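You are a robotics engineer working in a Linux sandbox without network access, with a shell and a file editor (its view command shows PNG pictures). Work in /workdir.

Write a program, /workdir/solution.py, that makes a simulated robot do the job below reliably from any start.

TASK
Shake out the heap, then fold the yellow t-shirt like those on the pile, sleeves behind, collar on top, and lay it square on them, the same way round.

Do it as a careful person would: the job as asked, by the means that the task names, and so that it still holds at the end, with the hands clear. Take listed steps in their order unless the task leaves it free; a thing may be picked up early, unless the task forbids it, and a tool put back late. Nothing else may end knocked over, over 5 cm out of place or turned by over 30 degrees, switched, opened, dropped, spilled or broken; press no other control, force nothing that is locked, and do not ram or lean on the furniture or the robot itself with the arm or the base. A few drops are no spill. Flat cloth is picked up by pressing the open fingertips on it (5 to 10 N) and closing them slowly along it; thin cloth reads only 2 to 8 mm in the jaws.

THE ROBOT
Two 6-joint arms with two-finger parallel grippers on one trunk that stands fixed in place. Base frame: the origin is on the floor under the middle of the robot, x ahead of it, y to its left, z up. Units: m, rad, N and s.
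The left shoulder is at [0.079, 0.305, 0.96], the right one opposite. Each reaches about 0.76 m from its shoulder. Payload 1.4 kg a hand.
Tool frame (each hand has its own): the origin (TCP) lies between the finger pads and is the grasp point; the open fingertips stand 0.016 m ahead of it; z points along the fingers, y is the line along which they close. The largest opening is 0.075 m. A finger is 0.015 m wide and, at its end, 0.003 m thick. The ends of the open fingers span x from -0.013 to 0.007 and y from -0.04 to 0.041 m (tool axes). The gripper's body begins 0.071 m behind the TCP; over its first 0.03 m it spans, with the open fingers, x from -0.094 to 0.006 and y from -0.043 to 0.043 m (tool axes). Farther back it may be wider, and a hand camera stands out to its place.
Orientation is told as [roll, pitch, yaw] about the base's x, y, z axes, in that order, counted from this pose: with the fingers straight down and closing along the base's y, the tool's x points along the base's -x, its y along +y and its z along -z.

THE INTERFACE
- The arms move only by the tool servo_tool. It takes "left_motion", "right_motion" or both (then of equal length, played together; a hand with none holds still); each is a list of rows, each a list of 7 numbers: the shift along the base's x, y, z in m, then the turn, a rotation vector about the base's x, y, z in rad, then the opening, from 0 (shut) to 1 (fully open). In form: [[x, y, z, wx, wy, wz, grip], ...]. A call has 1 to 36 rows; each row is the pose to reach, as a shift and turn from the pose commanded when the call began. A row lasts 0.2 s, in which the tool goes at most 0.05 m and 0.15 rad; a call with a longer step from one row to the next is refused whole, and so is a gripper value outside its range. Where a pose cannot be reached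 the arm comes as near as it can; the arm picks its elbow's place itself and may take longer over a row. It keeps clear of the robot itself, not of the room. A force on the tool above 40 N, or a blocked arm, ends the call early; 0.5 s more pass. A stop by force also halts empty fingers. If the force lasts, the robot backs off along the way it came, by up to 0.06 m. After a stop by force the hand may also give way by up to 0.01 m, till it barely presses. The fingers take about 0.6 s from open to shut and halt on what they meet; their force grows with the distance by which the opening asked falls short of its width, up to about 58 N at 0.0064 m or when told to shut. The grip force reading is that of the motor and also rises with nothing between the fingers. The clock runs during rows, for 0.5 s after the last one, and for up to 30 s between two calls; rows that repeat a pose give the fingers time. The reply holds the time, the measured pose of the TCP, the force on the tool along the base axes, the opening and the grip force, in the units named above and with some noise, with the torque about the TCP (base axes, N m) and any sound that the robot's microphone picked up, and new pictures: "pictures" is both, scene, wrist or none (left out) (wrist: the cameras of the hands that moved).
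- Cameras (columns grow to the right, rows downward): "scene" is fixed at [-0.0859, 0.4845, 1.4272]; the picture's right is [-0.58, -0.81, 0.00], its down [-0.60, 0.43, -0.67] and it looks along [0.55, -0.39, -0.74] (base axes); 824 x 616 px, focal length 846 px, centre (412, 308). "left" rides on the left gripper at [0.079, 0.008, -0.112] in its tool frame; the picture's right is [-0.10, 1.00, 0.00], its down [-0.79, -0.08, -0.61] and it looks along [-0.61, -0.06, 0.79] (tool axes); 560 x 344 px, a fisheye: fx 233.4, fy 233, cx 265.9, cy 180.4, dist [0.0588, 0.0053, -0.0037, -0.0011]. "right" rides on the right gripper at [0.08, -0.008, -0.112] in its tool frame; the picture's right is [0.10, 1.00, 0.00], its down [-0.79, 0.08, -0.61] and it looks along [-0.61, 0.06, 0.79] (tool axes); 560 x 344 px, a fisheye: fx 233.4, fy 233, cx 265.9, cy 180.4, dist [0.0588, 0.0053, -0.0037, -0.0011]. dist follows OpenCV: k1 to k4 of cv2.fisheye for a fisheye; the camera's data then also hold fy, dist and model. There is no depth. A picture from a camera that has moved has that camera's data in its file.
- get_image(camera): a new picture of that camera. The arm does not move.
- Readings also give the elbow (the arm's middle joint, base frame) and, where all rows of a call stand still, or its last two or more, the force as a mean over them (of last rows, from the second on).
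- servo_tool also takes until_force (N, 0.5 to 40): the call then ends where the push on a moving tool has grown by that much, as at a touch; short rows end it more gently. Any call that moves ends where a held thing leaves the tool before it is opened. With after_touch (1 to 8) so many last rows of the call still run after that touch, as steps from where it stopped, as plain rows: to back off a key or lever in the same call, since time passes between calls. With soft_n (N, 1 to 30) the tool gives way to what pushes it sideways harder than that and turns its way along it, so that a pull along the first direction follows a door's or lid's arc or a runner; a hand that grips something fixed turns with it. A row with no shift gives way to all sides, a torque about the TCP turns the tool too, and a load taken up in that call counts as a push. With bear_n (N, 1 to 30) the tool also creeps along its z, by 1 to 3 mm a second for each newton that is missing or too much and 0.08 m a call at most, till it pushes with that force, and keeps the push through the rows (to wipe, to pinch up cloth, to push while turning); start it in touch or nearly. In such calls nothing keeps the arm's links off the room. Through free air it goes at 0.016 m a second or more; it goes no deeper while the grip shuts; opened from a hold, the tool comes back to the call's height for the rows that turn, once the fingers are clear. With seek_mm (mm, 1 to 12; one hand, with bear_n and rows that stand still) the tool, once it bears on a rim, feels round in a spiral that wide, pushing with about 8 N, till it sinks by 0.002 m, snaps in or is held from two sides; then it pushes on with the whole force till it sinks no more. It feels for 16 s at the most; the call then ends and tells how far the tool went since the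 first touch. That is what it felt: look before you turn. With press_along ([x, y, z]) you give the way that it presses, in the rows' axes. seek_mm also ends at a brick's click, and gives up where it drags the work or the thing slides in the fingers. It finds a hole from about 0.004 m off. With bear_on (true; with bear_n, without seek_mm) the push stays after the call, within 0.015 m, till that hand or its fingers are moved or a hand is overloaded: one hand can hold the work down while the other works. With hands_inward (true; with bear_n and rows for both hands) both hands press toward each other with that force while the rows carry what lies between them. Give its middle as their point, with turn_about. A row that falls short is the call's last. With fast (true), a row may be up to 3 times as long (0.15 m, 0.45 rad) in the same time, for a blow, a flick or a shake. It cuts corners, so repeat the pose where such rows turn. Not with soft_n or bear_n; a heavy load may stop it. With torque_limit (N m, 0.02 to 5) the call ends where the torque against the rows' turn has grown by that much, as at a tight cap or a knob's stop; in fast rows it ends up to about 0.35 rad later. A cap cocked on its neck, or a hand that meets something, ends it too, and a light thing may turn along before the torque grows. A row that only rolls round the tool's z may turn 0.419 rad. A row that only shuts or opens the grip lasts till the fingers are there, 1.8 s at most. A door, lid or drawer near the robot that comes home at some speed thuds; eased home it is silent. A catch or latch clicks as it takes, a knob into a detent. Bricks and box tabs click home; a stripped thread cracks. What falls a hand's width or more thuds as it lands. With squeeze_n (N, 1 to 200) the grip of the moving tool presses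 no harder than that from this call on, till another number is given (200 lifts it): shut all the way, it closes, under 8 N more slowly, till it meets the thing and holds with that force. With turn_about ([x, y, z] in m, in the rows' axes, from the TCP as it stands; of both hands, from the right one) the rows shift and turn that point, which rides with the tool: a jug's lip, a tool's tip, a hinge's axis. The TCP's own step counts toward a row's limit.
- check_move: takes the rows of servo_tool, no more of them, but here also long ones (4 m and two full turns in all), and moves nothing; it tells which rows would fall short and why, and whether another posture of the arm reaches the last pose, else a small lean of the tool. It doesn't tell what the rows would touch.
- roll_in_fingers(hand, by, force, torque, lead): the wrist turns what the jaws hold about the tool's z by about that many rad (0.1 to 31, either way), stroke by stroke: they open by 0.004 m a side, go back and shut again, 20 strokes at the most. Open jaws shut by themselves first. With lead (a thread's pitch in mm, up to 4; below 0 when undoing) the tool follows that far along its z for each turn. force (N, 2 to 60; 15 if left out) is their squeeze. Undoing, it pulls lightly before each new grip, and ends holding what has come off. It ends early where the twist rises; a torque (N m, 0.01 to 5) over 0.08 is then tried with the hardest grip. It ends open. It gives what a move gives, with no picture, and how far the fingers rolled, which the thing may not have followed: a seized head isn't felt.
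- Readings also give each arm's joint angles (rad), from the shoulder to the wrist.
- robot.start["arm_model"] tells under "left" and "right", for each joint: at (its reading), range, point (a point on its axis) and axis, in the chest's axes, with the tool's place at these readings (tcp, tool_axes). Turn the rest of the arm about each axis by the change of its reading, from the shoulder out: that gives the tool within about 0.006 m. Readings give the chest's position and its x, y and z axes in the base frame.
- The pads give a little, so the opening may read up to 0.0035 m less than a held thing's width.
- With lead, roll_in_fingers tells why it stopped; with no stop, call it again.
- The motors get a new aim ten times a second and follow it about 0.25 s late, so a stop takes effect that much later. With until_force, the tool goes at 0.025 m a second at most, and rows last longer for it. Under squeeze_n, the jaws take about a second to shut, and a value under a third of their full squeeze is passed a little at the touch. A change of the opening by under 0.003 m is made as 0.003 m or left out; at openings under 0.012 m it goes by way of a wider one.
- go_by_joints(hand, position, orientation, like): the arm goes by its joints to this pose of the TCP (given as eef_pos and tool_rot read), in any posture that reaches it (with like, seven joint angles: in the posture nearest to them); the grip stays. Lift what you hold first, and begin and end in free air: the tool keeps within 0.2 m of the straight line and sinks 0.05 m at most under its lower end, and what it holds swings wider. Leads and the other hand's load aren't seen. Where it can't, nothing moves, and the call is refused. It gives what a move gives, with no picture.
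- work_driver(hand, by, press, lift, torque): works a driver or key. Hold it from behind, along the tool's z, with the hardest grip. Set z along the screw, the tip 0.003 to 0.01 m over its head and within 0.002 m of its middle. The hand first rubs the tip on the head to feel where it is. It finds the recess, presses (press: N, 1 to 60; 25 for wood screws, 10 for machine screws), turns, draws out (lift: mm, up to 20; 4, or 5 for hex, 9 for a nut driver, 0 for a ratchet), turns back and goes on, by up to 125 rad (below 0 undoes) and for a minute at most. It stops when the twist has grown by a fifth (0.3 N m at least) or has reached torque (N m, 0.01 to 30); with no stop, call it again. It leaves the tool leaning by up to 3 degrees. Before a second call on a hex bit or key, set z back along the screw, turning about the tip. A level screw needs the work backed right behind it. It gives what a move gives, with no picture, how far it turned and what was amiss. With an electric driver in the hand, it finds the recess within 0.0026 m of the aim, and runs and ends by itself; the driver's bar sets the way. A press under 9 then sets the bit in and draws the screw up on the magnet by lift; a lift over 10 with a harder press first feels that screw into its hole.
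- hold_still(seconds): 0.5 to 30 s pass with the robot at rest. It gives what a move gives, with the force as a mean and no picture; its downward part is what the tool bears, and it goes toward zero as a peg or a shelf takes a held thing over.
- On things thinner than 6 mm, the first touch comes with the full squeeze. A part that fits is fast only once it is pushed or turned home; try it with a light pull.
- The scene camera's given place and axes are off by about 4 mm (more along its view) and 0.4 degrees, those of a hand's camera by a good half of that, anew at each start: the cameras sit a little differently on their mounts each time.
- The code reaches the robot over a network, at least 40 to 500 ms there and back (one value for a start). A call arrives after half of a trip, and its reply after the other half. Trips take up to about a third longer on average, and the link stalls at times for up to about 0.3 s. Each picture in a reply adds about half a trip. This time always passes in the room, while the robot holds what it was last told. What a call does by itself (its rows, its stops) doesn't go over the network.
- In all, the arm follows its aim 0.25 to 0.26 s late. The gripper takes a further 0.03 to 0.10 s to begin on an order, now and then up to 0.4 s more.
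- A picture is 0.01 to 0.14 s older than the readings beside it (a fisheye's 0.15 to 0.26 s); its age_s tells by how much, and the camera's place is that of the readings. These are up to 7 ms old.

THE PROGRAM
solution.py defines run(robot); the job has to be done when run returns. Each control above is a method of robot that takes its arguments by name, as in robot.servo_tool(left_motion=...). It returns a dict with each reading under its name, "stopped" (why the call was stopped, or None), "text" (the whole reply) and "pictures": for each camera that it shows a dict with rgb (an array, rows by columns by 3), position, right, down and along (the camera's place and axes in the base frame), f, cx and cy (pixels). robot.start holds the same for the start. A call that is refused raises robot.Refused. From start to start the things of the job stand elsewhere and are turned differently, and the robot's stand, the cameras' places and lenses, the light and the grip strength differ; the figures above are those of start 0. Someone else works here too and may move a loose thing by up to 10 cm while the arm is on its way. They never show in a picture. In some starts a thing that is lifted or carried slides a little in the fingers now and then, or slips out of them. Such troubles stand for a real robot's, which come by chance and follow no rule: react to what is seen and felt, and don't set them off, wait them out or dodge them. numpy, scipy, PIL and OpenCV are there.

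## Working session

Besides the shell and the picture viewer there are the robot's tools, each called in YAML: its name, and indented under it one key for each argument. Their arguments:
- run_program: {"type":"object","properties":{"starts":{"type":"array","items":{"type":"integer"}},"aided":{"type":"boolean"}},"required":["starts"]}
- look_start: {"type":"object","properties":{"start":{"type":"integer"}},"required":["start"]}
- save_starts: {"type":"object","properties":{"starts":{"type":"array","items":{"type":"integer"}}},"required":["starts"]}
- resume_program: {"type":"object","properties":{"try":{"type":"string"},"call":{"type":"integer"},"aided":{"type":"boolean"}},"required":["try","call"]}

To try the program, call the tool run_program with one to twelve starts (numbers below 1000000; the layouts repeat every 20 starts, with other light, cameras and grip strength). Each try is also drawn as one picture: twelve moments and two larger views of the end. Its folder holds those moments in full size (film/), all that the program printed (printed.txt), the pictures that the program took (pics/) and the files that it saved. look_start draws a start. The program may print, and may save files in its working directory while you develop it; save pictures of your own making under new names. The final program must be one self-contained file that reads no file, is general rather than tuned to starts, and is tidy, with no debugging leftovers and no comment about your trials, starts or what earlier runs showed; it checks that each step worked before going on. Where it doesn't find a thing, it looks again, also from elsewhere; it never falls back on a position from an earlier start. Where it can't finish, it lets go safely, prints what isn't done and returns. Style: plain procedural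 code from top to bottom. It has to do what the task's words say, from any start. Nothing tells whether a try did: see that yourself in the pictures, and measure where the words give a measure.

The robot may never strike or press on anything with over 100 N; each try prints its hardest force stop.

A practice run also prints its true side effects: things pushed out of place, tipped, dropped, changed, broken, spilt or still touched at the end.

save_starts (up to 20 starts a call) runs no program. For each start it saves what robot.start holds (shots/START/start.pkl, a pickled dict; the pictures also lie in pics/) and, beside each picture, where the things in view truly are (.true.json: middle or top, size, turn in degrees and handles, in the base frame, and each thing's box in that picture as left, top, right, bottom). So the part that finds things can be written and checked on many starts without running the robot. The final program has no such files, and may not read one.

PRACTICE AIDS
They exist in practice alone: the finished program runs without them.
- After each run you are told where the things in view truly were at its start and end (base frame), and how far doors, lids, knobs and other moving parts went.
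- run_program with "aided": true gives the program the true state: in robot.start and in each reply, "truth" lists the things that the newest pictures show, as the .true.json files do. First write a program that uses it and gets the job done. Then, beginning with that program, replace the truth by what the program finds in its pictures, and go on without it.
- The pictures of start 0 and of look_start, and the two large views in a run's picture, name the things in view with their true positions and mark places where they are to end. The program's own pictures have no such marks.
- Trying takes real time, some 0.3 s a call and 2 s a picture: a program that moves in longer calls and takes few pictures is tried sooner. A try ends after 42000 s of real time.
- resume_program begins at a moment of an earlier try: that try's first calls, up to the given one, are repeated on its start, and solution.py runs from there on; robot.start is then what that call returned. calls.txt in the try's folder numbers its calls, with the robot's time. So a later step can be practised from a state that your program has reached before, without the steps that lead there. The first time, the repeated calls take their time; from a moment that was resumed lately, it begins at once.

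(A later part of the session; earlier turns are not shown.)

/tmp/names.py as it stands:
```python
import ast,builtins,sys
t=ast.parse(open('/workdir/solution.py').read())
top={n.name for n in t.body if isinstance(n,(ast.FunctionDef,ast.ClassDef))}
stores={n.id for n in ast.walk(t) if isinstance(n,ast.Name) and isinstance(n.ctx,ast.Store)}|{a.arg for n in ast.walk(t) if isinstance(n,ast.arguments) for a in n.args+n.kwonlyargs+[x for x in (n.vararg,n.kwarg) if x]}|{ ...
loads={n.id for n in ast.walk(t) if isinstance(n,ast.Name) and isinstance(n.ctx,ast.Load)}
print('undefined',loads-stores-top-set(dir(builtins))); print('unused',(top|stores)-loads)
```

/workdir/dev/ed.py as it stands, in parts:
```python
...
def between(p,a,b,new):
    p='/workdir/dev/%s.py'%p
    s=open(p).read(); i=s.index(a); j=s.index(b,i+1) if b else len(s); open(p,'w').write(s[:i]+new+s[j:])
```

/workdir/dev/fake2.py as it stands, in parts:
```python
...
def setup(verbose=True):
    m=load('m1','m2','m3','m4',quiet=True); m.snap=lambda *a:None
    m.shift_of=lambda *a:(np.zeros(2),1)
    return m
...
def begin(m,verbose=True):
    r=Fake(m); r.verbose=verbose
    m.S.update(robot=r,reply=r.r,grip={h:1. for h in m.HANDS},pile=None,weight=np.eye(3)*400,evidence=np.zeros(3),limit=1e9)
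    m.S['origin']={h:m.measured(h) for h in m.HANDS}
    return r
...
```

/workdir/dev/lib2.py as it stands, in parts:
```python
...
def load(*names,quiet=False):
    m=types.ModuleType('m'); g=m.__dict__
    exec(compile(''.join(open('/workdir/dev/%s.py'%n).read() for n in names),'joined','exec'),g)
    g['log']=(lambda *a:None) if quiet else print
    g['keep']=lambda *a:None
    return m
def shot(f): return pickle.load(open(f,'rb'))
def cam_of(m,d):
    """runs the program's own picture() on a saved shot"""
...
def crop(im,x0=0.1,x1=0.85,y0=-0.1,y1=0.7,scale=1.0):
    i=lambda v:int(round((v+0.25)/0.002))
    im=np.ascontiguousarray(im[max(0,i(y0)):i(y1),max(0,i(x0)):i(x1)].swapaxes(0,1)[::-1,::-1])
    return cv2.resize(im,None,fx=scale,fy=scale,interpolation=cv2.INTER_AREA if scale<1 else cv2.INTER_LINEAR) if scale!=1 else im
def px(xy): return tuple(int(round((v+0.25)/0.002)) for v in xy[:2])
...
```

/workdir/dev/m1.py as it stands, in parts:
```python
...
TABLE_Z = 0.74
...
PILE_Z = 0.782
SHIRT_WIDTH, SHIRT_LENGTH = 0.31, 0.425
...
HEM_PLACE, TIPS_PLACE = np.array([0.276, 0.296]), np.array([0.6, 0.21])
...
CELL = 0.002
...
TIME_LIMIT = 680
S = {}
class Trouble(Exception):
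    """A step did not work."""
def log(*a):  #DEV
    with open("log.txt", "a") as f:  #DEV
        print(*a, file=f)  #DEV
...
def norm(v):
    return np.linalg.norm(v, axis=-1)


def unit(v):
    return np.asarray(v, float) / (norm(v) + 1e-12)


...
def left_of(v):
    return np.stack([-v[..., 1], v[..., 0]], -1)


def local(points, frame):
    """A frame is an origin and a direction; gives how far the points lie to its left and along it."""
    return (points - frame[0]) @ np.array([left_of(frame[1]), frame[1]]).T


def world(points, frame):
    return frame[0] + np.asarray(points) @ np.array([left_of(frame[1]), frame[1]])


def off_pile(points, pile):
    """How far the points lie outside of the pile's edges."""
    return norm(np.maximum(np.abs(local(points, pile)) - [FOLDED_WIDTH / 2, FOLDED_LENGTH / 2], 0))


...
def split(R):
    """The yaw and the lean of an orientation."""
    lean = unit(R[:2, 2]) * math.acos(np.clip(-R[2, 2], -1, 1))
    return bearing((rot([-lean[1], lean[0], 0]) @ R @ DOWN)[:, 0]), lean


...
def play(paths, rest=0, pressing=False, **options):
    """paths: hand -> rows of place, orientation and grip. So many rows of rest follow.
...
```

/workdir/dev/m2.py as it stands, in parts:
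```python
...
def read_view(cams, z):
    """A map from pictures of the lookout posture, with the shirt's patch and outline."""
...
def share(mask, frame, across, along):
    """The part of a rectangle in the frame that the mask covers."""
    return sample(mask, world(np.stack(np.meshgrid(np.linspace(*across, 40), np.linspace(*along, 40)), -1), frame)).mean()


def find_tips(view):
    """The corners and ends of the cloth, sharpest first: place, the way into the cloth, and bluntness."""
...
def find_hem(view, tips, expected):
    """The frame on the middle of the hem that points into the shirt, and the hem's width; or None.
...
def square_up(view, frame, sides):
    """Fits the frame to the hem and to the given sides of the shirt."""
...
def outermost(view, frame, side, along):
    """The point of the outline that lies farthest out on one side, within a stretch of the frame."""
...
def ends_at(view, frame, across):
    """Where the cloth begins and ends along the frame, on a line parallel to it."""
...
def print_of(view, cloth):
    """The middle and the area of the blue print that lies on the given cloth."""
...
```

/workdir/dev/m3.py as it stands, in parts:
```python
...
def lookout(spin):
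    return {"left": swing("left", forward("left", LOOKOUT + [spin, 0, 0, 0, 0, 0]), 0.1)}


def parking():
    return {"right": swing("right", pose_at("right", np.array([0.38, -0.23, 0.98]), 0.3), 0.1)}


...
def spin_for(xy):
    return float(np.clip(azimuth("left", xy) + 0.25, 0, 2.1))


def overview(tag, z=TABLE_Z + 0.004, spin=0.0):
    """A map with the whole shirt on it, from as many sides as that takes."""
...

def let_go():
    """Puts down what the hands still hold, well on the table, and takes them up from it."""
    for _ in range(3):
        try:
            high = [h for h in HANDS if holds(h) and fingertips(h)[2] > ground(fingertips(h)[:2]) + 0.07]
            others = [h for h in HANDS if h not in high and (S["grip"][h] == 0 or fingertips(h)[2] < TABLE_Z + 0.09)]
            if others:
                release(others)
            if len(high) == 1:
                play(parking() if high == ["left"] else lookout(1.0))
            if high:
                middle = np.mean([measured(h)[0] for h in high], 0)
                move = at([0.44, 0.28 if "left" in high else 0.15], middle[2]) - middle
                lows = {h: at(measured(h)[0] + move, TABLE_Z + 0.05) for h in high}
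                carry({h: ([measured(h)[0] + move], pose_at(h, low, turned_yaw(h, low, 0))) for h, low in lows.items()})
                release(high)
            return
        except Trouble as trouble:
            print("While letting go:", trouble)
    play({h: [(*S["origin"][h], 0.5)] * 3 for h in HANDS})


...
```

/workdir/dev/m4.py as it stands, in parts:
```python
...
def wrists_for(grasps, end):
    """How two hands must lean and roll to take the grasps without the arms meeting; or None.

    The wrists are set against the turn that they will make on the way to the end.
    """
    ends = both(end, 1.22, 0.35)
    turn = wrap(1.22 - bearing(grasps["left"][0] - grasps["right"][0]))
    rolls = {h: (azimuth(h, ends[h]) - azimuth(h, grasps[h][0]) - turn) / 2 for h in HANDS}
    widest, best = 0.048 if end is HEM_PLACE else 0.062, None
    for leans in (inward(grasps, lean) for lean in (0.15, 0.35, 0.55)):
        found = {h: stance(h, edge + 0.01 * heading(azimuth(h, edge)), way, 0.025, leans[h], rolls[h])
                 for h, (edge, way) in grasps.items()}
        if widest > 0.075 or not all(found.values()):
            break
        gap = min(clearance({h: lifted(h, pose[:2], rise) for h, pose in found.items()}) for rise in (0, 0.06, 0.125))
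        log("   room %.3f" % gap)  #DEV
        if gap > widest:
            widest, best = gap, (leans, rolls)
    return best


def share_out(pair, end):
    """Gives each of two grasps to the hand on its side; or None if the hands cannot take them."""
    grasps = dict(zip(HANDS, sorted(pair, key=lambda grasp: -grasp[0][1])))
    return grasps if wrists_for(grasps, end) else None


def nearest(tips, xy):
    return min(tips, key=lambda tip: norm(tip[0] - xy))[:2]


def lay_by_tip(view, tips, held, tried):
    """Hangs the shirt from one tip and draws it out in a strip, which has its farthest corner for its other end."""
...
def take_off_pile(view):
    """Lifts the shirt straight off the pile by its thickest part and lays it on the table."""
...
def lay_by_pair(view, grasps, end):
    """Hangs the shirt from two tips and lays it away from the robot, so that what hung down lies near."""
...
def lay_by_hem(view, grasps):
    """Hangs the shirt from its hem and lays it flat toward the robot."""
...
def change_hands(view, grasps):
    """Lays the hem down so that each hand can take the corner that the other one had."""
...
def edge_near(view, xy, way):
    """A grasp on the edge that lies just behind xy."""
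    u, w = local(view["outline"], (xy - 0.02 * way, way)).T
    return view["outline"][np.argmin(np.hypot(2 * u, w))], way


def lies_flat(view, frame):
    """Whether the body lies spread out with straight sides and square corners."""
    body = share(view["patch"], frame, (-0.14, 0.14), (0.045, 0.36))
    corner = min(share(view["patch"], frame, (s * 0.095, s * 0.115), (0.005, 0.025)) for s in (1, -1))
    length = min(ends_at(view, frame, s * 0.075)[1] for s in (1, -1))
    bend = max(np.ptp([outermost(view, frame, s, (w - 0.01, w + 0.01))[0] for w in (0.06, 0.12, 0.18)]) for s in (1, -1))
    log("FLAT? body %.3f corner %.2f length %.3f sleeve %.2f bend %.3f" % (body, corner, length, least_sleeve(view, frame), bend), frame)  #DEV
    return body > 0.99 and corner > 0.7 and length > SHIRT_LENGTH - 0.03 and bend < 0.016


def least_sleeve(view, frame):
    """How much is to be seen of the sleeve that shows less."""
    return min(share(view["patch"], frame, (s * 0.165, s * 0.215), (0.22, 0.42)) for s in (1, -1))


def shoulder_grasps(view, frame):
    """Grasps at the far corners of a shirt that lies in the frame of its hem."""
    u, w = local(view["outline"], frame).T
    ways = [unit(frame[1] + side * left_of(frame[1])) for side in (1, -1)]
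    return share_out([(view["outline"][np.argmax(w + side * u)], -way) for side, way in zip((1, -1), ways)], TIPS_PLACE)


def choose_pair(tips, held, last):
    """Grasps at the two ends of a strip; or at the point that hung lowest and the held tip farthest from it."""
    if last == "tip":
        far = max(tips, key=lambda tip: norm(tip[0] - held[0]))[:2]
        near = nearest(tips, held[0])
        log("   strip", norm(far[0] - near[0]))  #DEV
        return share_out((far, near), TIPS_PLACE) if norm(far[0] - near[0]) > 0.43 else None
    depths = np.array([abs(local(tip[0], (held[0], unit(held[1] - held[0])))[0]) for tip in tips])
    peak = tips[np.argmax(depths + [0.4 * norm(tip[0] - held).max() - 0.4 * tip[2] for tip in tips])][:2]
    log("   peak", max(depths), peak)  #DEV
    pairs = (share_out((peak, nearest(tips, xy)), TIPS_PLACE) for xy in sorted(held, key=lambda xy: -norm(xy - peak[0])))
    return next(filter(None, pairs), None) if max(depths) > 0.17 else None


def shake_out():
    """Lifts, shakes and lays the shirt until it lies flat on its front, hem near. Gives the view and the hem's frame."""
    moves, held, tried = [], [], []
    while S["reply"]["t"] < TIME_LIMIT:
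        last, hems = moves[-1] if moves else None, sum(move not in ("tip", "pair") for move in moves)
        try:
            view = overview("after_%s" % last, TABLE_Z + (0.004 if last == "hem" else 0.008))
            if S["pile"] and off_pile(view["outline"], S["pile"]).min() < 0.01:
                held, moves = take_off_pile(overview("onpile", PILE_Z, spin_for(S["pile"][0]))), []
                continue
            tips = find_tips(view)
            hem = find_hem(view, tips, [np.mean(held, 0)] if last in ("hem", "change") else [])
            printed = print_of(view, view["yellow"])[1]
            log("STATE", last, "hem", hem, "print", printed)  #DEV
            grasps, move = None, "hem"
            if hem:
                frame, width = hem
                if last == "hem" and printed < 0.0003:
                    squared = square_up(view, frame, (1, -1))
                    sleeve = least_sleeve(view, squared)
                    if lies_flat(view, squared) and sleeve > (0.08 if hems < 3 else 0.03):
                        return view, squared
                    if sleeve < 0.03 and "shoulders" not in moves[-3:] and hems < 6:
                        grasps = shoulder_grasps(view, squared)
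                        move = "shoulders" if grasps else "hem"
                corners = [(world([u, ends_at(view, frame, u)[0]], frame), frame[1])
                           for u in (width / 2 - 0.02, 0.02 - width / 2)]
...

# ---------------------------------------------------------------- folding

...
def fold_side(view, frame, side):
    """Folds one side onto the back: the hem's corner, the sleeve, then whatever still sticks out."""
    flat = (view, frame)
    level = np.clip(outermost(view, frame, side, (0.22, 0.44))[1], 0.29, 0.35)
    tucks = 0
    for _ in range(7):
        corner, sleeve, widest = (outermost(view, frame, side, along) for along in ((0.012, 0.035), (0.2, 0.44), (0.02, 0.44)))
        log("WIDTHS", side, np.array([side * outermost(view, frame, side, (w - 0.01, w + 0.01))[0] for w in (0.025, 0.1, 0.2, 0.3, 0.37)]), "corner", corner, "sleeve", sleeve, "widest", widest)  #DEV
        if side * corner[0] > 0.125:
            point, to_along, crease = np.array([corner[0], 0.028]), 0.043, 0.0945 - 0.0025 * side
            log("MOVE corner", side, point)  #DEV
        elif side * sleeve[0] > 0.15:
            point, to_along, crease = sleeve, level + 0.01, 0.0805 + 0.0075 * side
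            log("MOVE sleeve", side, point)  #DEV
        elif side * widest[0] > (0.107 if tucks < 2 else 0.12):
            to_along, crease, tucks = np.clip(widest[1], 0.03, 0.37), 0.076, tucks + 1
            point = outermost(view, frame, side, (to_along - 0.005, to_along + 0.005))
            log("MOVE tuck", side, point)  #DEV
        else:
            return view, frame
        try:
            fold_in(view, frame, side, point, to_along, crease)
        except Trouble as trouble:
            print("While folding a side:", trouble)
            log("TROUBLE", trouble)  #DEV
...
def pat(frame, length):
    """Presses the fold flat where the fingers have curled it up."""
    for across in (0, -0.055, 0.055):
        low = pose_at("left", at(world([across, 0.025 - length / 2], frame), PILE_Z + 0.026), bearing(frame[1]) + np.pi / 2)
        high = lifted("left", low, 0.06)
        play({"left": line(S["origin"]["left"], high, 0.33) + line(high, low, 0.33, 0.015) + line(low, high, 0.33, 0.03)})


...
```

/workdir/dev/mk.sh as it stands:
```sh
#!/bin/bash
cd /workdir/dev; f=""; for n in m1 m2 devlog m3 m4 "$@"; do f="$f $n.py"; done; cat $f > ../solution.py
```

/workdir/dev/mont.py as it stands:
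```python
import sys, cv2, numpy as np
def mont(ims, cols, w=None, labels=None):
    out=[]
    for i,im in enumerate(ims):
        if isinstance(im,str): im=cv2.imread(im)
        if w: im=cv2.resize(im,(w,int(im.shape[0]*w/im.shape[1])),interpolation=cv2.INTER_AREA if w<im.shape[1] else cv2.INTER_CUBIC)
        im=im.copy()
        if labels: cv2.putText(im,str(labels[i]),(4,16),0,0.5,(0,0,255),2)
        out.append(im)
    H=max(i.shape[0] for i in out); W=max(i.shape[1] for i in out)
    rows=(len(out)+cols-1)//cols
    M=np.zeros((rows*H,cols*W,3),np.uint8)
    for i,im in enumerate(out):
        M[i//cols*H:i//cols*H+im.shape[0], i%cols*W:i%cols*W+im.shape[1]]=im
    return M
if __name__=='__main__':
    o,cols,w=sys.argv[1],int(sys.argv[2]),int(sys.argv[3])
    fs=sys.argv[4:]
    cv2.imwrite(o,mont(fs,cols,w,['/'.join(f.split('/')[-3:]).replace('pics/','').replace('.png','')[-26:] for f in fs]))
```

View /workdir/view/a.png

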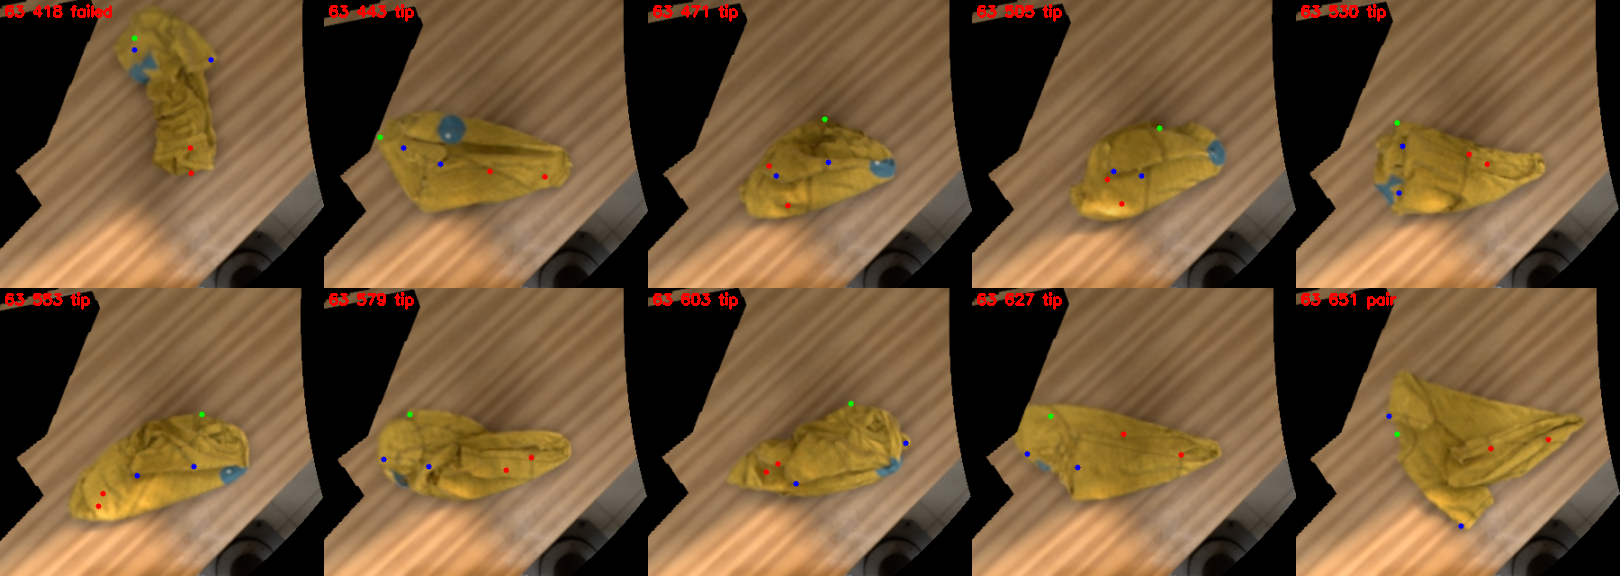

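```bash
cd /workdir; cat > /tmp/e2.py <<'EOF'
import sys; sys.path.insert(0,'/workdir/dev'); from ed import *
between('m4','def lies_flat(view, frame):','def least_sleeve','''def body_share(view, frame):
    """How much of the place where the body should lie is covered."""
    return share(view["patch"], frame, (-0.14, 0.14), (0.045, 0.36))


def lies_flat(view, frame):
    """Whether the body lies spread out with straight sides and square corners."""
    corner = min(share(view["patch"], frame, (s * 0.095, s * 0.115), (0.005, 0.025)) for s in (1, -1))
    length = min(ends_at(view, frame, s * 0.075)[1] for s in (1, -1))
    bend = max(np.ptp([outermost(view, frame, s, (w - 0.01, w + 0.01))[0] for w in (0.06, 0.12, 0.18)]) for s in (1, -1))
    log("FLAT? body %.3f corner %.2f length %.3f sleeve %.2f bend %.3f" % (body_share(view, frame), corner, length, least_sleeve(view, frame), bend), frame)  #DEV
    return body_share(view, frame) > 0.99 and corner > 0.7 and length > SHIRT_LENGTH - 0.03 and bend < 0.016


''')
between('m4','def choose_pair(tips, held, last):','# ---------------------------------------------------------------- folding','''def choose_pair(tips, held, last):
    """Grasps at the two ends of a strip; or at the point that hung lowest and the held tip farthest from it."""
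    if last == "tip":
        far = max(tips, key=lambda tip: norm(tip[0] - held[0]))[:2]
        near = nearest(tips, held[0])
        log("   strip", norm(far[0] - near[0]))  #DEV
        return share_out((far, near), TIPS_PLACE) if norm(far[0] - near[0]) > 0.43 else None
    depths = np.array([abs(local(tip[0], (held[0], unit(held[1] - held[0])))[0]) for tip in tips])
    peak = tips[np.argmax(depths + [0.4 * norm(tip[0] - held).max() - 0.4 * tip[2] for tip in tips])][:2]
    log("   peak", max(depths), peak)  #DEV
    other = nearest(tips, max(held, key=lambda xy: norm(xy - peak[0])))
    return share_out((peak, other), TIPS_PLACE) if max(depths) > 0.17 else None


def choose_move(view, tips, hem, held, moves):
    """The two-handed move that follows the moves of this round, and its grasps; None for them if none would help."""
    last, again = moves[-1], moves[-2:] == ["hem", "hem"]
    face_up = print_of(view, view["yellow"])[1] > 0.002
    if hem and last == "hem":
        frame = square_up(view, hem[0], (1, -1))
        if body_share(view, frame) < 0.93:
            return "hem", None
        if not face_up and "shoulders" not in moves and (again or least_sleeve(view, frame) < 0.03):
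            grasps = shoulder_grasps(view, frame)
            if grasps:
                return "shoulders", grasps
    if hem and (face_up or not again):
        frame, width = hem
        corners = [(world([u, ends_at(view, frame, u)[0]], frame), frame[1]) for u in (width / 2 - 0.02, 0.02 - width / 2)]
        grasps = share_out(corners, HEM_PLACE)
        if grasps:
            return "change" if last != "change" and face_up != (grasps["right"] is corners[0]) else "hem", grasps
    if last in ("hem", "change") and not again:
        return "hem", share_out([edge_near(view, xy, left_of(unit(held[1] - held[0]))) for xy in held], HEM_PLACE)
    if moves[-2:] == ["tip", "tip"] or last == "pair" and moves.count("pair") < 3:
        return "pair", choose_pair(tips, held, last)
    return "pair", None


def shake_out():
    """Lifts, shakes and lays the shirt until it lies flat on its front, hem near. Gives the view and the hem's frame."""
    moves, held, tried = ["heap"], [], []
    while S["reply"]["t"] < TIME_LIMIT:
        last = moves[-1]
        try:
            view = overview("after_%s" % last, TABLE_Z + (0.004 if last == "hem" else 0.008))
            if S["pile"] and off_pile(view["outline"], S["pile"]).min() < 0.01:
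                held, moves = take_off_pile(overview("onpile", PILE_Z, spin_for(S["pile"][0]))), ["heap"]
                continue
            tips = find_tips(view)
            hem = last not in ("heap", "tip") and find_hem(view, tips, [np.mean(held, 0)] if last in ("hem", "change") else [])
            log("STATE", last, "hem", hem or None, "area %.3f" % (view["patch"].sum() * CELL ** 2), "print", print_of(view, view["yellow"])[1])  #DEV
            if hem and last == "hem" and print_of(view, view["yellow"])[1] < 0.0003:
                frame = square_up(view, hem[0], (1, -1))
                if lies_flat(view, frame) and least_sleeve(view, frame) > (0.03 if "shoulders" in moves else 0.08):
                    return view, frame
            move, grasps = choose_move(view, tips, hem, held, moves)
            if not grasps or moves.count("failed") > 1 or len(moves) > 13:
                spread = view["patch"].sum() * CELL ** 2 > 0.07
                move, moves = "tip", ["tip"] if spread or last == "tip" else []
            log("MOVE", move)  #DEV
            if move == "tip":
                held = lay_by_tip(view, tips, held, tried)
            elif move == "pair":
                held = lay_by_pair(view, grasps, (0.55, 0.187) if last == "tip" else TIPS_PLACE)
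            elif move == "shoulders":
                held = lay_by_pair(view, grasps, (0.66, 0.18))
            else:
                held = lay_by_hem(view, grasps) if move == "hem" else change_hands(view, grasps)
            moves.append(move)
        except Trouble as trouble:
            print("While shaking out:", trouble)
            log("TROUBLE", trouble)  #DEV
            let_go()
            moves.append("failed")
    raise Trouble("the shirt would not lie flat")


''')
sub('m4','''    tucks = 0
    for _ in range(7):''','''    tucks, misses = 0, 0
    for _ in range(7):''')
sub('m4','''            point, to_along, crease = sleeve, level + 0.01, 0.0805 + 0.0075 * side
''','''            point, to_along, crease = sleeve, level + 0.01, 0.0805 + 0.0075 * side
            along = ends_at(view, frame, sleeve[0] - 0.022 * side)[1] - 0.03 - 0.02 * misses
            if along < sleeve[1]:
                point = outermost(view, frame, side, (along - 0.005, along + 0.005))
''')
sub('m4','''            let_go()
        view = overview("side")''','''            let_go()
            misses += 1
        view = overview("side")''')
EOF
python3 /tmp/e2.py; dev/mk.sh; python3 /tmp/names.py; cat > /tmp/t71.py <<'EOF'
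import sys,re; sys.path.insert(0,'/workdir/dev')
from lib2 import *
m=load('m1','m2','m3','m4',quiet=True)
for r in sorted(glob.glob('runs/04[23]_*')):
    out=[]
    for f in sorted(glob.glob(r+'/shot_*_after_*.pkl')):
        d=shot(f); v=m.read_view([cam_of(m,d)],0.748)
        out.append('%s%d'%(d['tag'][6],round(v['patch'].sum()*m.CELL**2*1000)))
    print(r[-2:],' '.join(out))
EOF
python3 /tmp/t71.py
```

```text
undefined set()
unused {'run', '_'}
44 N29 t55 t49 p92 f94 t45 t63 p81 h128 c81 h132
45 N31 t51 t56 p93 t54 t47 p81 f41 t64 t62 p41 p67 p54 p97 h147
47 N28 t33 t44 t62 p107 p105 f35 t54 t54 p68 p108 h106 h98 h103 f39 t62
49 N31 t50 t43 p94 p110 h135 c96 h130 t73 t68 p100 p110 h147 c89 h135
50 N28 t47 t70 p75 p131 p97 h135 f136 f136 t63 p57 p93 h130
52 N31 t51 t53 p93 p104 p88 p105 t56 t62 p92 p109 h146 c83 f83
54 N30 t53 t55 p58 p110 h102 h114 h112 f112 t61 p81 h112 c85 f85 f85 t54 p74 h114
55 N29 t50 t56 p81 t55 t45 p95 h135 c72 h111 h121 h128
57 N29 t50 t61 p96 p106 h142 N44 N45 t59 t54
58 N30 t54 t52 p96 p64 p85 f36 t55 t62 p93 p108 h145
59 N31 t53 t48 p88 p105 h137 c83 h132
62 N28 t43 t58 p93 p104 h125 c74 h132 N40 t69 t60 p92 p105 h134
61 N29 t51 t60 h120 h137 t83 p87 f86 t57 t53 p83 p103 h135 c84 h113 s129 h132 N124 t55 t60 p68
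63 N30 t55 t61 p59 p102 f104 t59 t66 p72 h104 s90 t72 t55 t58 p58 p101 f52 t64 t49 t50 t51 t61 t60 t52 t64 p80 f81
65 N30 t57 t55 p63 p97 f98 t53 t61 p64 p65 p54 f31 t60 t62 p95 c98 h123 s124 h149
66 N29 t55 t62 p75 h123 h122 s109 h128 h129
67 N29 t33 t58 p74 p95 h133 c80 h125 h127 h127 h106 t75 p77 h103 h106 h113 f112 h111 t58 t48 t59 p84 p101 h136
68 N30 t59 t63 p82 h118 c103 h121 s118 h122 h127 h127 t65 p77 p48 t66 t52 p101 p107 h139 c83 h122 h134
71 N29 t65 t57 p97 p111 h145
72 N31 t58 t51 p94 p143 p102 f90 t73 t64 p98 f112 h146 c89 f90 t60 p90 f91 t66 t62 p98 p112
73 N31 t49 t52 p93 p104 h146
76 N30 t47 t70 p122 h143 c90 h139
79 N32 t51 t64 p105 p113 h136 N30 N38 t50 t65 p102 h137 c83 h116 s124 h139
82 N28 t52 t63 p116 h123 h110 s135 h138 N26 N56 t70 t60 p79 p73 p65 p58 t46 t50
```

```bash
cd /workdir; cat > /tmp/t72.py <<'EOF'
import sys,re; sys.path.insert(0,'/workdir/dev')
from lib2 import *
m=load('m1','m2','m3','m4',quiet=True); ims=[];names=[]
for r in sorted(glob.glob('runs/04[23]_*')):
    L=open(r+'/log.txt').read().split('\n'); n=None; fr=None; k=0
    for l in L:
        if l.startswith('SNAP') and l.split()[2]=='side': n=int(l.split()[1])
        if l.startswith('FOLLOW') and 'None' not in l:
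            a=re.findall(r'array\(\[([^\]]*)\]\)',l); fr=tuple(np.array(x.split(','),float) for x in a)
        if l.startswith('MOVE sleeve') and n:
            k+=1
            if k>3: continue
            side=int(l.split()[2]); d=shot(glob.glob(r+'/shot_%03d_*'%n)[0]); v=m.read_view([cam_of(m,d)],0.744)
            sl=m.outermost(v,fr,side,(0.2,0.44)); p=sl
            along=m.ends_at(v,fr,sl[0]-0.022*side)[1]-0.03
            if along<sl[1]: p=m.outermost(v,fr,side,(along-0.005,along+0.005))
            im=np.ascontiguousarray(v['top'][...,::-1])
            cv2.circle(im,px(m.world(sl,fr)),3,(0,0,255),-1); cv2.circle(im,px(m.world(p,fr)),2,(255,0,0),-1)
            c=m.world(sl,fr); ims.append(crop(im,c[0]-0.12,c[0]+0.12,c[1]-0.12,c[1]+0.12,1.4)[:165,:165]); names.append('%s %d %.3f'%(r[-2:],side,sl[1]-p[1]))
cv2.imwrite('/workdir/view/a.png',mont(ims,10,None,names))
EOF
python3 /tmp/t72.py
```

```text
(no output)
```

View /workdir/view/a.png

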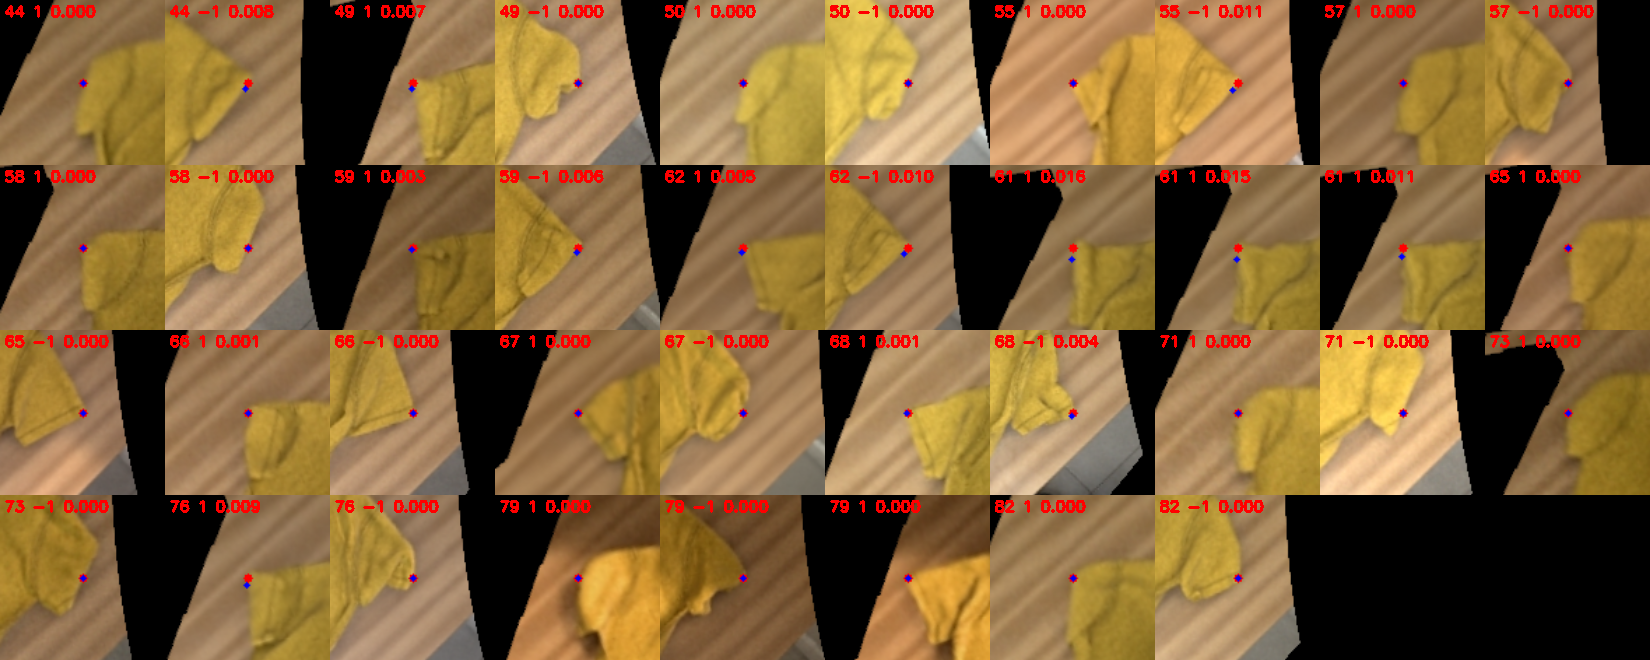

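```bash
cd /workdir; cat /tmp/t63.py | head -40; cat dev/fake2.py | head -60
```

```text
import sys; sys.path.insert(0,'/workdir/dev')
from lib2 import *
import final
m=final.m; ims=[];names=[]
for r in ['042_start44','042_start50','042_start55','042_start57','042_start58','043_start65','043_start66','043_start67','043_start73','043_start79','043_start82']:
    fs=sorted(glob.glob('runs/'+r+'/shot_*_left_flipped.pkl'))[:3]
    for k,f in enumerate(fs):
        d=shot(f); cam=cam_of(m,d); z=0.797 if k==2 else 0.755
        v=m.read_view([cam],z); fr=m.find_folded(v,'yellow')
        im,P=final.rect(cam,d['eps'],fr,z,0.17,0.0011)
        t=truth_of(d)
        for c,col in zip(t['own_corners'],((0,0,255),(0,0,255),(255,0,0),(255,0,0))): cv2.circle(im,P(np.array(c[:2])),3,col,-1)
        ims.append(im); names.append(name(f)[5:14]+' '+f.split('_')[-3])
cv2.imwrite('/workdir/view/a.png',mont(ims,6,None,names))
"""A robot that only checks row limits, reach and how near the arms come."""
import sys; sys.path.insert(0,'/workdir/dev')
from lib2 import *
from scipy.spatial.transform import Rotation as Rt
def skeleton(m,h,p,R):
    q=m.inverse(h,p,R); out=m.at(m.heading(q[0]),0); w=lambda a:np.sin(a)*out+np.cos(a)*m.UP
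    a=m.BASE[h]+0.02*out; b=a+0.264*w(q[1]); c=b+0.2522*w(q[1]+q[2]-0.24); d=p-R@m.TOOL; e=p+R@[-0.044,0,-0.08]
    return np.vstack([np.linspace(u,v,8) for u,v in ((a,b),(b,c),(c,d),(d,e),(e,p))]+[p+m.HULL@R.T])
class Fake:
    class Refused(Exception): pass
    def __init__(s,m,sid=10):
        s.m=m; s.start=pickle.load(open(f'/workdir/shots/{sid}/start.pkl','rb')); s.r=dict(s.start); s.r['stopped']=None; s.r['text']=''; s.cam=None; s.verbose=True
        s.pose={h:(np.array(s.r[h+'_eef_pos']),Rt.from_euler('xyz',s.r[h+'_tool_rot']).as_matrix()@m.DOWN) for h in m.HANDS}
    def servo_tool(s,fast=False,**k):
        m=s.m; hs=[h for h in m.HANDS if h+'_motion' in k]; n=len(k[hs[0]+'_motion']); assert n<=36
        p0=dict(s.pose); near=1; notes=set()
        for i in range(n):
            for h in hs:
                r=k[h+'_motion'][i]; p=p0[h][0]+r[:3]; R=m.rot(r[3:6])@p0[h][1]; f=3 if fast else 1
                assert 0<=r[6]<=1
                assert np.linalg.norm(p-s.pose[h][0])<=0.05*f,('step',p,s.pose[h][0]); assert np.linalg.norm(m.rotvec(R@s.pose[h][1].T))<=0.15*f,'turn'
                q=m.inverse(h,p,R)
                if np.any(q<m.LOW-0.025) or np.any(q>m.HIGH+0.025) or q[2]<0.25: notes.add('OUT %s %s %s'%(h,p.round(2),q.round(2)))
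                if m.room(p,R)<0.004: notes.add('ROOM %s %.3f'%(h,m.room(p,R)))
                if p[2]<0.74: notes.add('LOW '+h)
                s.pose[h]=(p,R); s.r[h+'_opening']=max(0.004,r[6]*0.075)
            near=min(near,m.clearance(s.pose))
        for h in hs:
            p,R=s.pose[h]; s.r[h+'_force']=[0,0,8.]; s.r[h+'_eef_pos']=list(p); s.r[h+'_tool_rot']=list(Rt.from_matrix(R@m.DOWN).as_euler('xyz'))
        s.r['t']+=0.2*n+0.7
        if s.verbose or notes or near<0.02: print('  t=%.1f n=%d'%(s.r['t'],n),*['%s %s y%.1f l%s'%(h[0],s.pose[h][0].round(3),m.split(s.pose[h][1])[0],m.split(s.pose[h][1])[1].round(1)) for h in hs],'near %.3f'%near,list(notes)[:2] or '')
        return dict(s.r)
    def get_image(s,camera): return dict(pictures={camera:s.start['pictures'][camera]})
def setup(verbose=True):
    m=load('m1','m2','m3','m4',quiet=True); m.snap=lambda *a:None
    m.shift_of=lambda *a:(np.zeros(2),1)
    return m
def view_of(m,f,z=0.744,eps=None):
    old=dict(m.S); cam=cam_of(m,shot(glob.glob('/workdir/runs/'+f)[0])); v=m.read_view([cam],z); m.S.update(old); return v
def begin(m,verbose=True):
    r=Fake(m); r.verbose=verbose
    m.S.update(robot=r,reply=r.r,grip={h:1. for h in m.HANDS},pile=None,weight=np.eye(3)*400,evidence=np.zeros(3),limit=1e9)
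    m.S['origin']={h:m.measured(h) for h in m.HANDS}
    return r
Fake.hold_still=lambda s,seconds:dict(s.r)
```

```bash
cd /workdir; cat > /tmp/t73.py <<'EOF'
import sys,re; sys.path.insert(0,'/workdir/dev')
from fake2 import *
m=setup(); pat=re.compile(r'  t=([\d.]+) \(\d+s\) (left|right) to \[([^\]]*)\]')
for r in sorted(glob.glob('runs/04[23]_*'))[int(sys.argv[1])::2]:
    L=open(r+'/log.txt').read().split('\n'); low={}; moves=['heap']; out=[]; pend=None
    for l in L:
        k=pat.match(l)
        if k:
            p=np.array(k[3].split(),float)
            if 0.765<p[2]<0.80: low[k[2]]=p[:2]
        if l.startswith('MOVE') and pend:
            old=l.split()[1]; out.append(pend if pend==old else '%s>%s'%(old,pend.upper())); pend=None
            if old=='tip' and moves[-1]!='tip': moves=[]
            moves.append(old)
        if l.startswith('TROUBLE'): moves[-1]='failed'
        if l.startswith('SNAP') and l.split()[2].startswith('after_'):
            f=glob.glob(r+'/shot_%03d_*'%int(l.split()[1]))[0]; d=shot(f); last=d['tag'][6:]
            if last=='None': moves=['heap']; last='heap'
            moves[-1]=last
            v=m.read_view([cam_of(m,d)],0.748); rb=begin(m,False)
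            held=[low.get('left')] if last in('tip','heap') else [low.get('left'),low.get('right')]
            if last=='change': held=held[::-1]
            if last=='heap': held=[]
            tips=m.find_tips(v)
            hem=last not in ('heap','tip') and m.find_hem(v,tips,[np.mean(held,0)] if last in('hem','change') else [])
            try:
                mv,g=m.choose_move(v,tips,hem,held,moves)
                if not g: mv='tip'
                pend=mv
                if mv=='change':
                    m.play({**m.lookout(0),**m.parking()}); m.change_hands(v,g)
            except m.Trouble as e: pend='T(%s)'%e
    print(r[-2:],' '.join(out),flush=True)
EOF
(python3 /tmp/t73.py 0 > /tmp/o0.txt 2>&1 &  python3 /tmp/t73.py 1 > /tmp/o1.txt 2>&1; wait); cat /tmp/o0.txt /tmp/o1.txt | cut -c1-260
```

```text
44 tip tip pair pair>TIP tip tip pair hem change hem corner>HEM
47 tip tip tip pair pair>TIP hem tip tip pair pair hem hem>SHOULDERS hem>TIP hem>TIP tip tip
50 tip tip pair pair pair hem change change tip>CHANGE pair>TIP pair hem corner>HEM
54 tip tip pair pair hem hem>TIP hem>SHOULDERS hem>SHOULDERS tip>HEM pair>TIP hem change hem hem tip>HEM pair>TIP hem hem>SHOULDERS
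57 tip tip pair pair hem corner>HEM tip tip pair
59 tip tip pair pair hem change hem corner>HEM
61 tip tip hem>PAIR hem tip pair>TIP pair tip tip pair pair hem change hem shoulders hem corner>HEM tip tip pair pair
65 tip tip pair pair pair>TIP tip tip pair pair pair pair>TIP tip tip pair change hem shoulders hem corner>HEM
67 tip tip pair pair hem change hem hem hem>SHOULDERS hem>SHOULDERS tip pair>TIP hem hem>TIP hem>TIP hem>TIP hem tip>SHOULDERS tip tip pair pair hem corner>HEM
71 tip tip pair pair hem corner>HEM
73 tip tip pair pair hem corner>HEM
79 tip tip pair pair hem corner>HEM tip tip pair hem change hem shoulders hem corner>HEM
45 tip tip pair tip tip pair pair>TIP tip tip pair pair>TIP pair pair>TIP hem change
49 tip tip pair pair hem change hem tip>HEM tip pair pair hem change hem corner>HEM
52 tip tip pair pair pair>HEM pair>TIP tip>HEM tip pair pair hem change hem tip
55 tip tip pair tip tip pair hem change hem hem>SHOULDERS hem>SHOULDERS corner>SHOULDERS
58 tip tip pair pair pair pair>TIP tip tip pair pair hem corner>HEM
62 tip tip pair pair hem change hem corner>HEM tip tip pair pair hem change
63 tip tip pair pair pair>TIP tip tip pair hem shoulders>TIP tip tip tip pair pair hem tip tip tip tip tip tip tip tip pair pair>TIP tip
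66 tip tip pair hem hem shoulders hem hem corner>TIP
68 tip tip pair hem change hem shoulders hem hem hem>TIP tip pair>TIP pair tip tip pair pair hem change hem hem>SHOULDERS corner>SHOULDERS
72 tip tip pair pair>TIP pair pair>TIP tip tip pair pair hem change hem tip>HEM pair>TIP pair>TIP tip tip pair pair hem
76 tip tip pair hem change hem corner>HEM
82 tip tip pair hem hem shoulders hem corner>HEM tip tip pair pair pair pair>TIP tip tip pair
```

```bash
cd /workdir; for s in 042_start47 043_start72 042_start44; do echo $s; grep -h "strip\|room\|^MOVE\|peak\|TROUBLE" runs/$s/log.txt | cut -c1-46 | tr '\n' ';' | cut -c1-1100; echo; done
```

```text
042_start47
MOVE tip;MOVE tip;   strip 0.394654279084872;MOVE tip;   strip 0.482265487050442;   room {'left': array([-0.02 , -0.149]), 'rig;MOVE pair;   room {'left': array([-0.02 , -0.149]), 'rig;   peak 0.3195995814663457 (array([0.216, 0.18;   room {'left': array([-0.133, -0.07 ]), 'rig;MOVE pair;   room {'left': array([-0.133, -0.07 ]), 'rig;   room {'left': array([-0.033, -0.146]), 'rig;MOVE hem;   room {'left': array([-0.033, -0.146]), 'rig;TROUBLE the shirt slipped out of the fingers;MOVE tip;MOVE tip;   strip 0.456950763211968;   room {'left': array([ 0.03 , -0.147]), 'rig;MOVE pair;   room {'left': array([ 0.03 , -0.147]), 'rig;   peak 0.2709220520478097 (array([0.29, 0.27];   room {'left': array([ 0.084, -0.124]), 'rig;MOVE pair;   room {'left': array([ 0.084, -0.124]), 'rig;   room {'left': array([ 0.145, -0.04 ]), 'rig;MOVE hem;   room {'left': array([ 0.145, -0.04 ]), 'rig;   room {'left': array([-0.056, -0.139]), 'rig;MOVE hem;   room {'left': array([-0.056, -0.139]), 'rig;   room {'left': array([-0.067, -0.134]), 'rig;MOVE hem;   room {'left': array([-0.067, -0.134]), 'rig;   room

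043_start72
MOVE tip;MOVE tip;   strip 0.49040799340956914;   room [0.265 0.25  0.245];MOVE pair;   room [0.265 0.25  0.245];   peak 0.31798028348367585 (array([0.216, 0.1;   room [0.084 0.055 0.043];   room [0.084 0.055 0.043];   room [0.084 0.055 0.043];   room [0.156 0.156 0.161];MOVE pair;   room [0.156 0.156 0.161];   room [0.038 0.038 0.034];   room [0.038 0.038 0.034];   room [0.038 0.038 0.034];   peak 0.3914070902326464 (array([0.226, 0.31;   room [0.276 0.276 0.28 ];MOVE pair;   room [0.276 0.276 0.28 ];   peak 0.31746060065626275 (array([0.272, 0.2;   room [0.101 0.081 0.059];MOVE pair;   room [0.101 0.081 0.059];TROUBLE an arm fell short of its goal;MOVE tip;MOVE tip;   strip 0.526672573806535;   room [0.281 0.261 0.249];MOVE pair;   room [0.281 0.261 0.249];   peak 0.28629516501443475 (array([0.312, 0.4;   room [0.38  0.38  0.378];MOVE pair;   room [0.38  0.38  0.378];TROUBLE a move was stopped: stopped in row 7 (;   room [0.132 0.132 0.115];MOVE hem;   room [0.132 0.132 0.115];   room [0.109 0.109 0.106];MOVE change;   room [0.109 0.109 0.106];   room [0.064 0.064 0.069];MOVE hem; 

042_start44
MOVE tip;MOVE tip;   strip 0.5023982484045899;   room {'left': array([ 0.006, -0.15 ]), 'rig;MOVE pair;   room {'left': array([ 0.006, -0.15 ]), 'rig;   peak 0.29421828065300004 (array([0.258, 0.2;   room {'left': array([-0.137, -0.061]), 'rig;MOVE pair;   room {'left': array([-0.137, -0.061]), 'rig;TROUBLE an arm fell short of its goal;MOVE tip;MOVE tip;   strip 0.47800418408210615;   room {'left': array([-0.001, -0.15 ]), 'rig;MOVE pair;   room {'left': array([-0.001, -0.15 ]), 'rig;   room {'left': array([ 0.09, -0.12]), 'right;MOVE hem;   room {'left': array([ 0.09, -0.12]), 'right;   room {'left': array([-0.06 , -0.137]), 'rig;MOVE change;   room {'left': array([-0.06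 , -0.137]), 'rig;   room {'left': array([ 0.118, -0.092]), 'rig;MOVE hem;   room {'left': array([ 0.118, -0.092]), 'rig;MOVE corner 1 [0.162 0.028];MOVE sleeve 1 [0.188 0.305];MOVE corner -1 [-0.156  0.028];MOVE sleeve -1 [-0.191  0.356];MOVE half;MOVE flip;MOVE tow;MOVE lay;
```

```bash
cd /workdir; python3 - <<'EOF'
import sys; sys.path.insert(0,'/workdir/dev'); from ed import *
sub('m4','widest, best = 0.048 if end is HEM_PLACE else 0.062, None','widest, best = 0.052, None')
EOF
for r in runs/042_* runs/043_*; do grep -q HALF $r/log.txt || continue; echo "${r: -2}: $(grep -h 'WIDTHS\|^MOVE [cst]\(or\|le\|uc\)\|^HALF' $r/log.txt | sed 's/corner \[.*//; s/WIDTHS //; s/MOVE \(.\)[a-z]* .*/\1/; s/0\.//g; s/\].*\[.*//' | tr -d '\n' | tr -s ' ' | cut -c1-330)"; done
```

```text
44: 1 [162 154 156 192 183] c1 [095 109 133 188 171] s1 [091 099 089 077 076] -1 [155 157 154 174 19 ] c-1 [101 118 137 176 19 ] s-1 [094 095 094 089 09 ] HALF [184 228
49: 1 [16 146 171 232 171] c1 [109 147 17 23 169] s1 [11 118 103 11 113] t1 [095 106 105 111 111] t1 [098 111 099 103 111] -1 [152 155 151 185 189] c-1 [152 156 151 184 187] c-1 [115 129 145 184 189] s-1 [078 084 09 089 096] HALF [205 242
50: 1 [15 155 155 183 172] c1 [088 11 136 182 17 ] s1 [079 074 068 072 074] -1 [151 152 154 188 179] c-1 [099 112 14 185 164] s-1 [101 099 095 091 09 ] HALF [175 214
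55: 1 [155 155 156 188 163] c1 [095 108 128 191 16 ] s1 [093 096 098 1 101] -1 [155 156 157 18 193] c-1 [103 115 137 182 172] s-1 [056 067 079 086 088] HALF [193 215
57: 1 [159 161 162 206 2 ] c1 [091 109 141 202 193] s1 [086 081 077 073 071] -1 [162 16 159 198 197] c-1 [102 117 131 194 182] s-1 [094 096 096 088 085] HALF [179 217
58: 1 [161 162 165 209 213] c1 [1 12 143 206 209] s1 [081 077 07 076 079] -1 [163 163 162 196 184] c-1 [098 114 132 188 182] s-1 [094 098 093 084 086] HALF [187 216
59: 1 [156 157 155 181 189] c1 [096 114 136 181 173] s1 [072 096 085 074 086] -1 [156 156 156 183 195] c-1 [097 111 138 185 174] s-1 [066 082 086 085 089] HALF [186 223
65: 1 [162 166 169 21 214] c1 [111 13 151 217 205] s1 [106 112 089 091 1 ] t1 [081 089 085 094 103] -1 [167 166 163 224 217] c-1 [099 115 131 23 174] s-1 [062 065 071 075 083] HALF [185 226
66: 1 [159 156 156 171 181] c1 [097 111 14 171 178] s1 [094 103 098 094 1 ] -1 [154 159 153 209 159] c-1 [095 11 125 208 153] s-1 [082 085 088 091 093] HALF [213 22 
67: 1 [158 159 159 228 177] c1 [087 101 12 207 16 ] s1 [085 097 1 1 1 ] -1 [16 159 157 202 186] c-1 [101 115 129 2 166] s-1 [063 069 072 077 081] HALF [188 217
68: 1 [16 159 16 249 174] c1 [103 118 142 234 161] s1 [096 092 093 097 104] -1 [155 16 162 183 129] c-1 [109 128 165 173 128] s-1 [096 096 096 097 098] HALF [207 22 
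71: 1 [159 161 164 211 214] c1 [1 116 138 201 2 ] s1 [087 091 099 101 105] t1 [091 095 099 097 095] -1 [162 161 161 199 189] c-1 [099 115 132 194 188] s-1 [059 068 068 073 08 ] HALF [192 222
73: 1 [153 16 17 215 202] c1 [116 139 167 216 199] s1 [114 152 115 108 109] t1 [083 104 101 108 109] t1 [083 102 094 094 094] -1 [162 162 162 205 199] c-1 [106 124 146 208 2 ] s-1 [081 08 076 075 077] HALF [192 218
76: 1 [156 156 16 178 199] c1 [101 119 144 176 197] s1 [072 079 082 092 095] -1 [156 157 16 214 201] c-1 [103 12 147 216 192] s-1 [056 061 073 08 088] HALF [188 244
79: 1 [162 163 163 202 195] c1 [094 114 138 201 191] s1 [088 088 085 088 088] -1 [163 161 16 183 183] c-1 [103 117 131 195 169] s-1 [064 073 076 082 082] HALF [172 2261 [159 16 16 232 218] c1 [099 116 136 243 19 ] s1 [093 095 098 112 12 ] t1 [097 1 101 095 09 ] -1 [16 161 159 2 196] c-1 [093 113 138 207 171] s-1 [048 058 065 074 072
82: 1 [157 159 16 182 186] c1 [088 103 122 176 177] s1 [084 096 088 082 087] -1 [158 159 159 222 191] c-1 [089 103 124 214 17 ] s-1 [085 086 082 078 079] HALF [182 215
```

```bash
cd /workdir; python3 /tmp/t63.py; cat dev/final.py | head -50
```

```text
"""final.py cols runs... -> last lookout view in the believed pile frame, pile outline red, +2.5 cm orange"""
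import sys; sys.path.insert(0,'/workdir/dev')
from lib2 import *
m=load('m1','m2',quiet=True); ims=[]; names=[]
def rect(cam,turn,fr,z,half=0.17,step=0.0008):
    st=np.arange(-half,half,step); pts=m.world(np.stack(np.meshgrid(-st,-st),-1),fr)
    P=(np.dstack([pts,np.full(pts.shape[:2],z)])-cam['tcp'])@m.rot(cam['axes']@turn)+cam['tcp']
    pix=m.project(cam,P).astype(np.float32)
    return np.ascontiguousarray(cv2.remap(cam['rgb'],pix[...,0],pix[...,1],cv2.INTER_CUBIC)[...,::-1]), (lambda q:(int((half-q[0])/step),int((half-q[1])/step)))
if __name__=='__main__':
  for r in sys.argv[2:]:
    fs=sorted(glob.glob(r+'/shot_*_flipped.pkl')); ps=sorted(glob.glob(r+'/shot_*_left_pile.pkl'))
    if len(fs)<2: continue
    d=shot(fs[-1]); dp=shot(ps[-1]); cp=cam_of(m,dp); cam=cam_of(m,d)
    pile=m.find_folded(m.read_view([cp],m.PILE_Z-0.01),'pale')
    im,P=rect(cam,d['eps'],pile,0.79)
    cv2.rectangle(im,P((0.0945,0.1145)),P((-0.0945,-0.1145)),(0,0,255),1); cv2.rectangle(im,P((0.1195,0.1395)),P((-0.1195,-0.1395)),(255,0,0),1)
    ims.append(im); names.append(r.split('/')[-1])
  cv2.imwrite('/workdir/view/a.png',mont(ims,int(sys.argv[1]),None,names))
```

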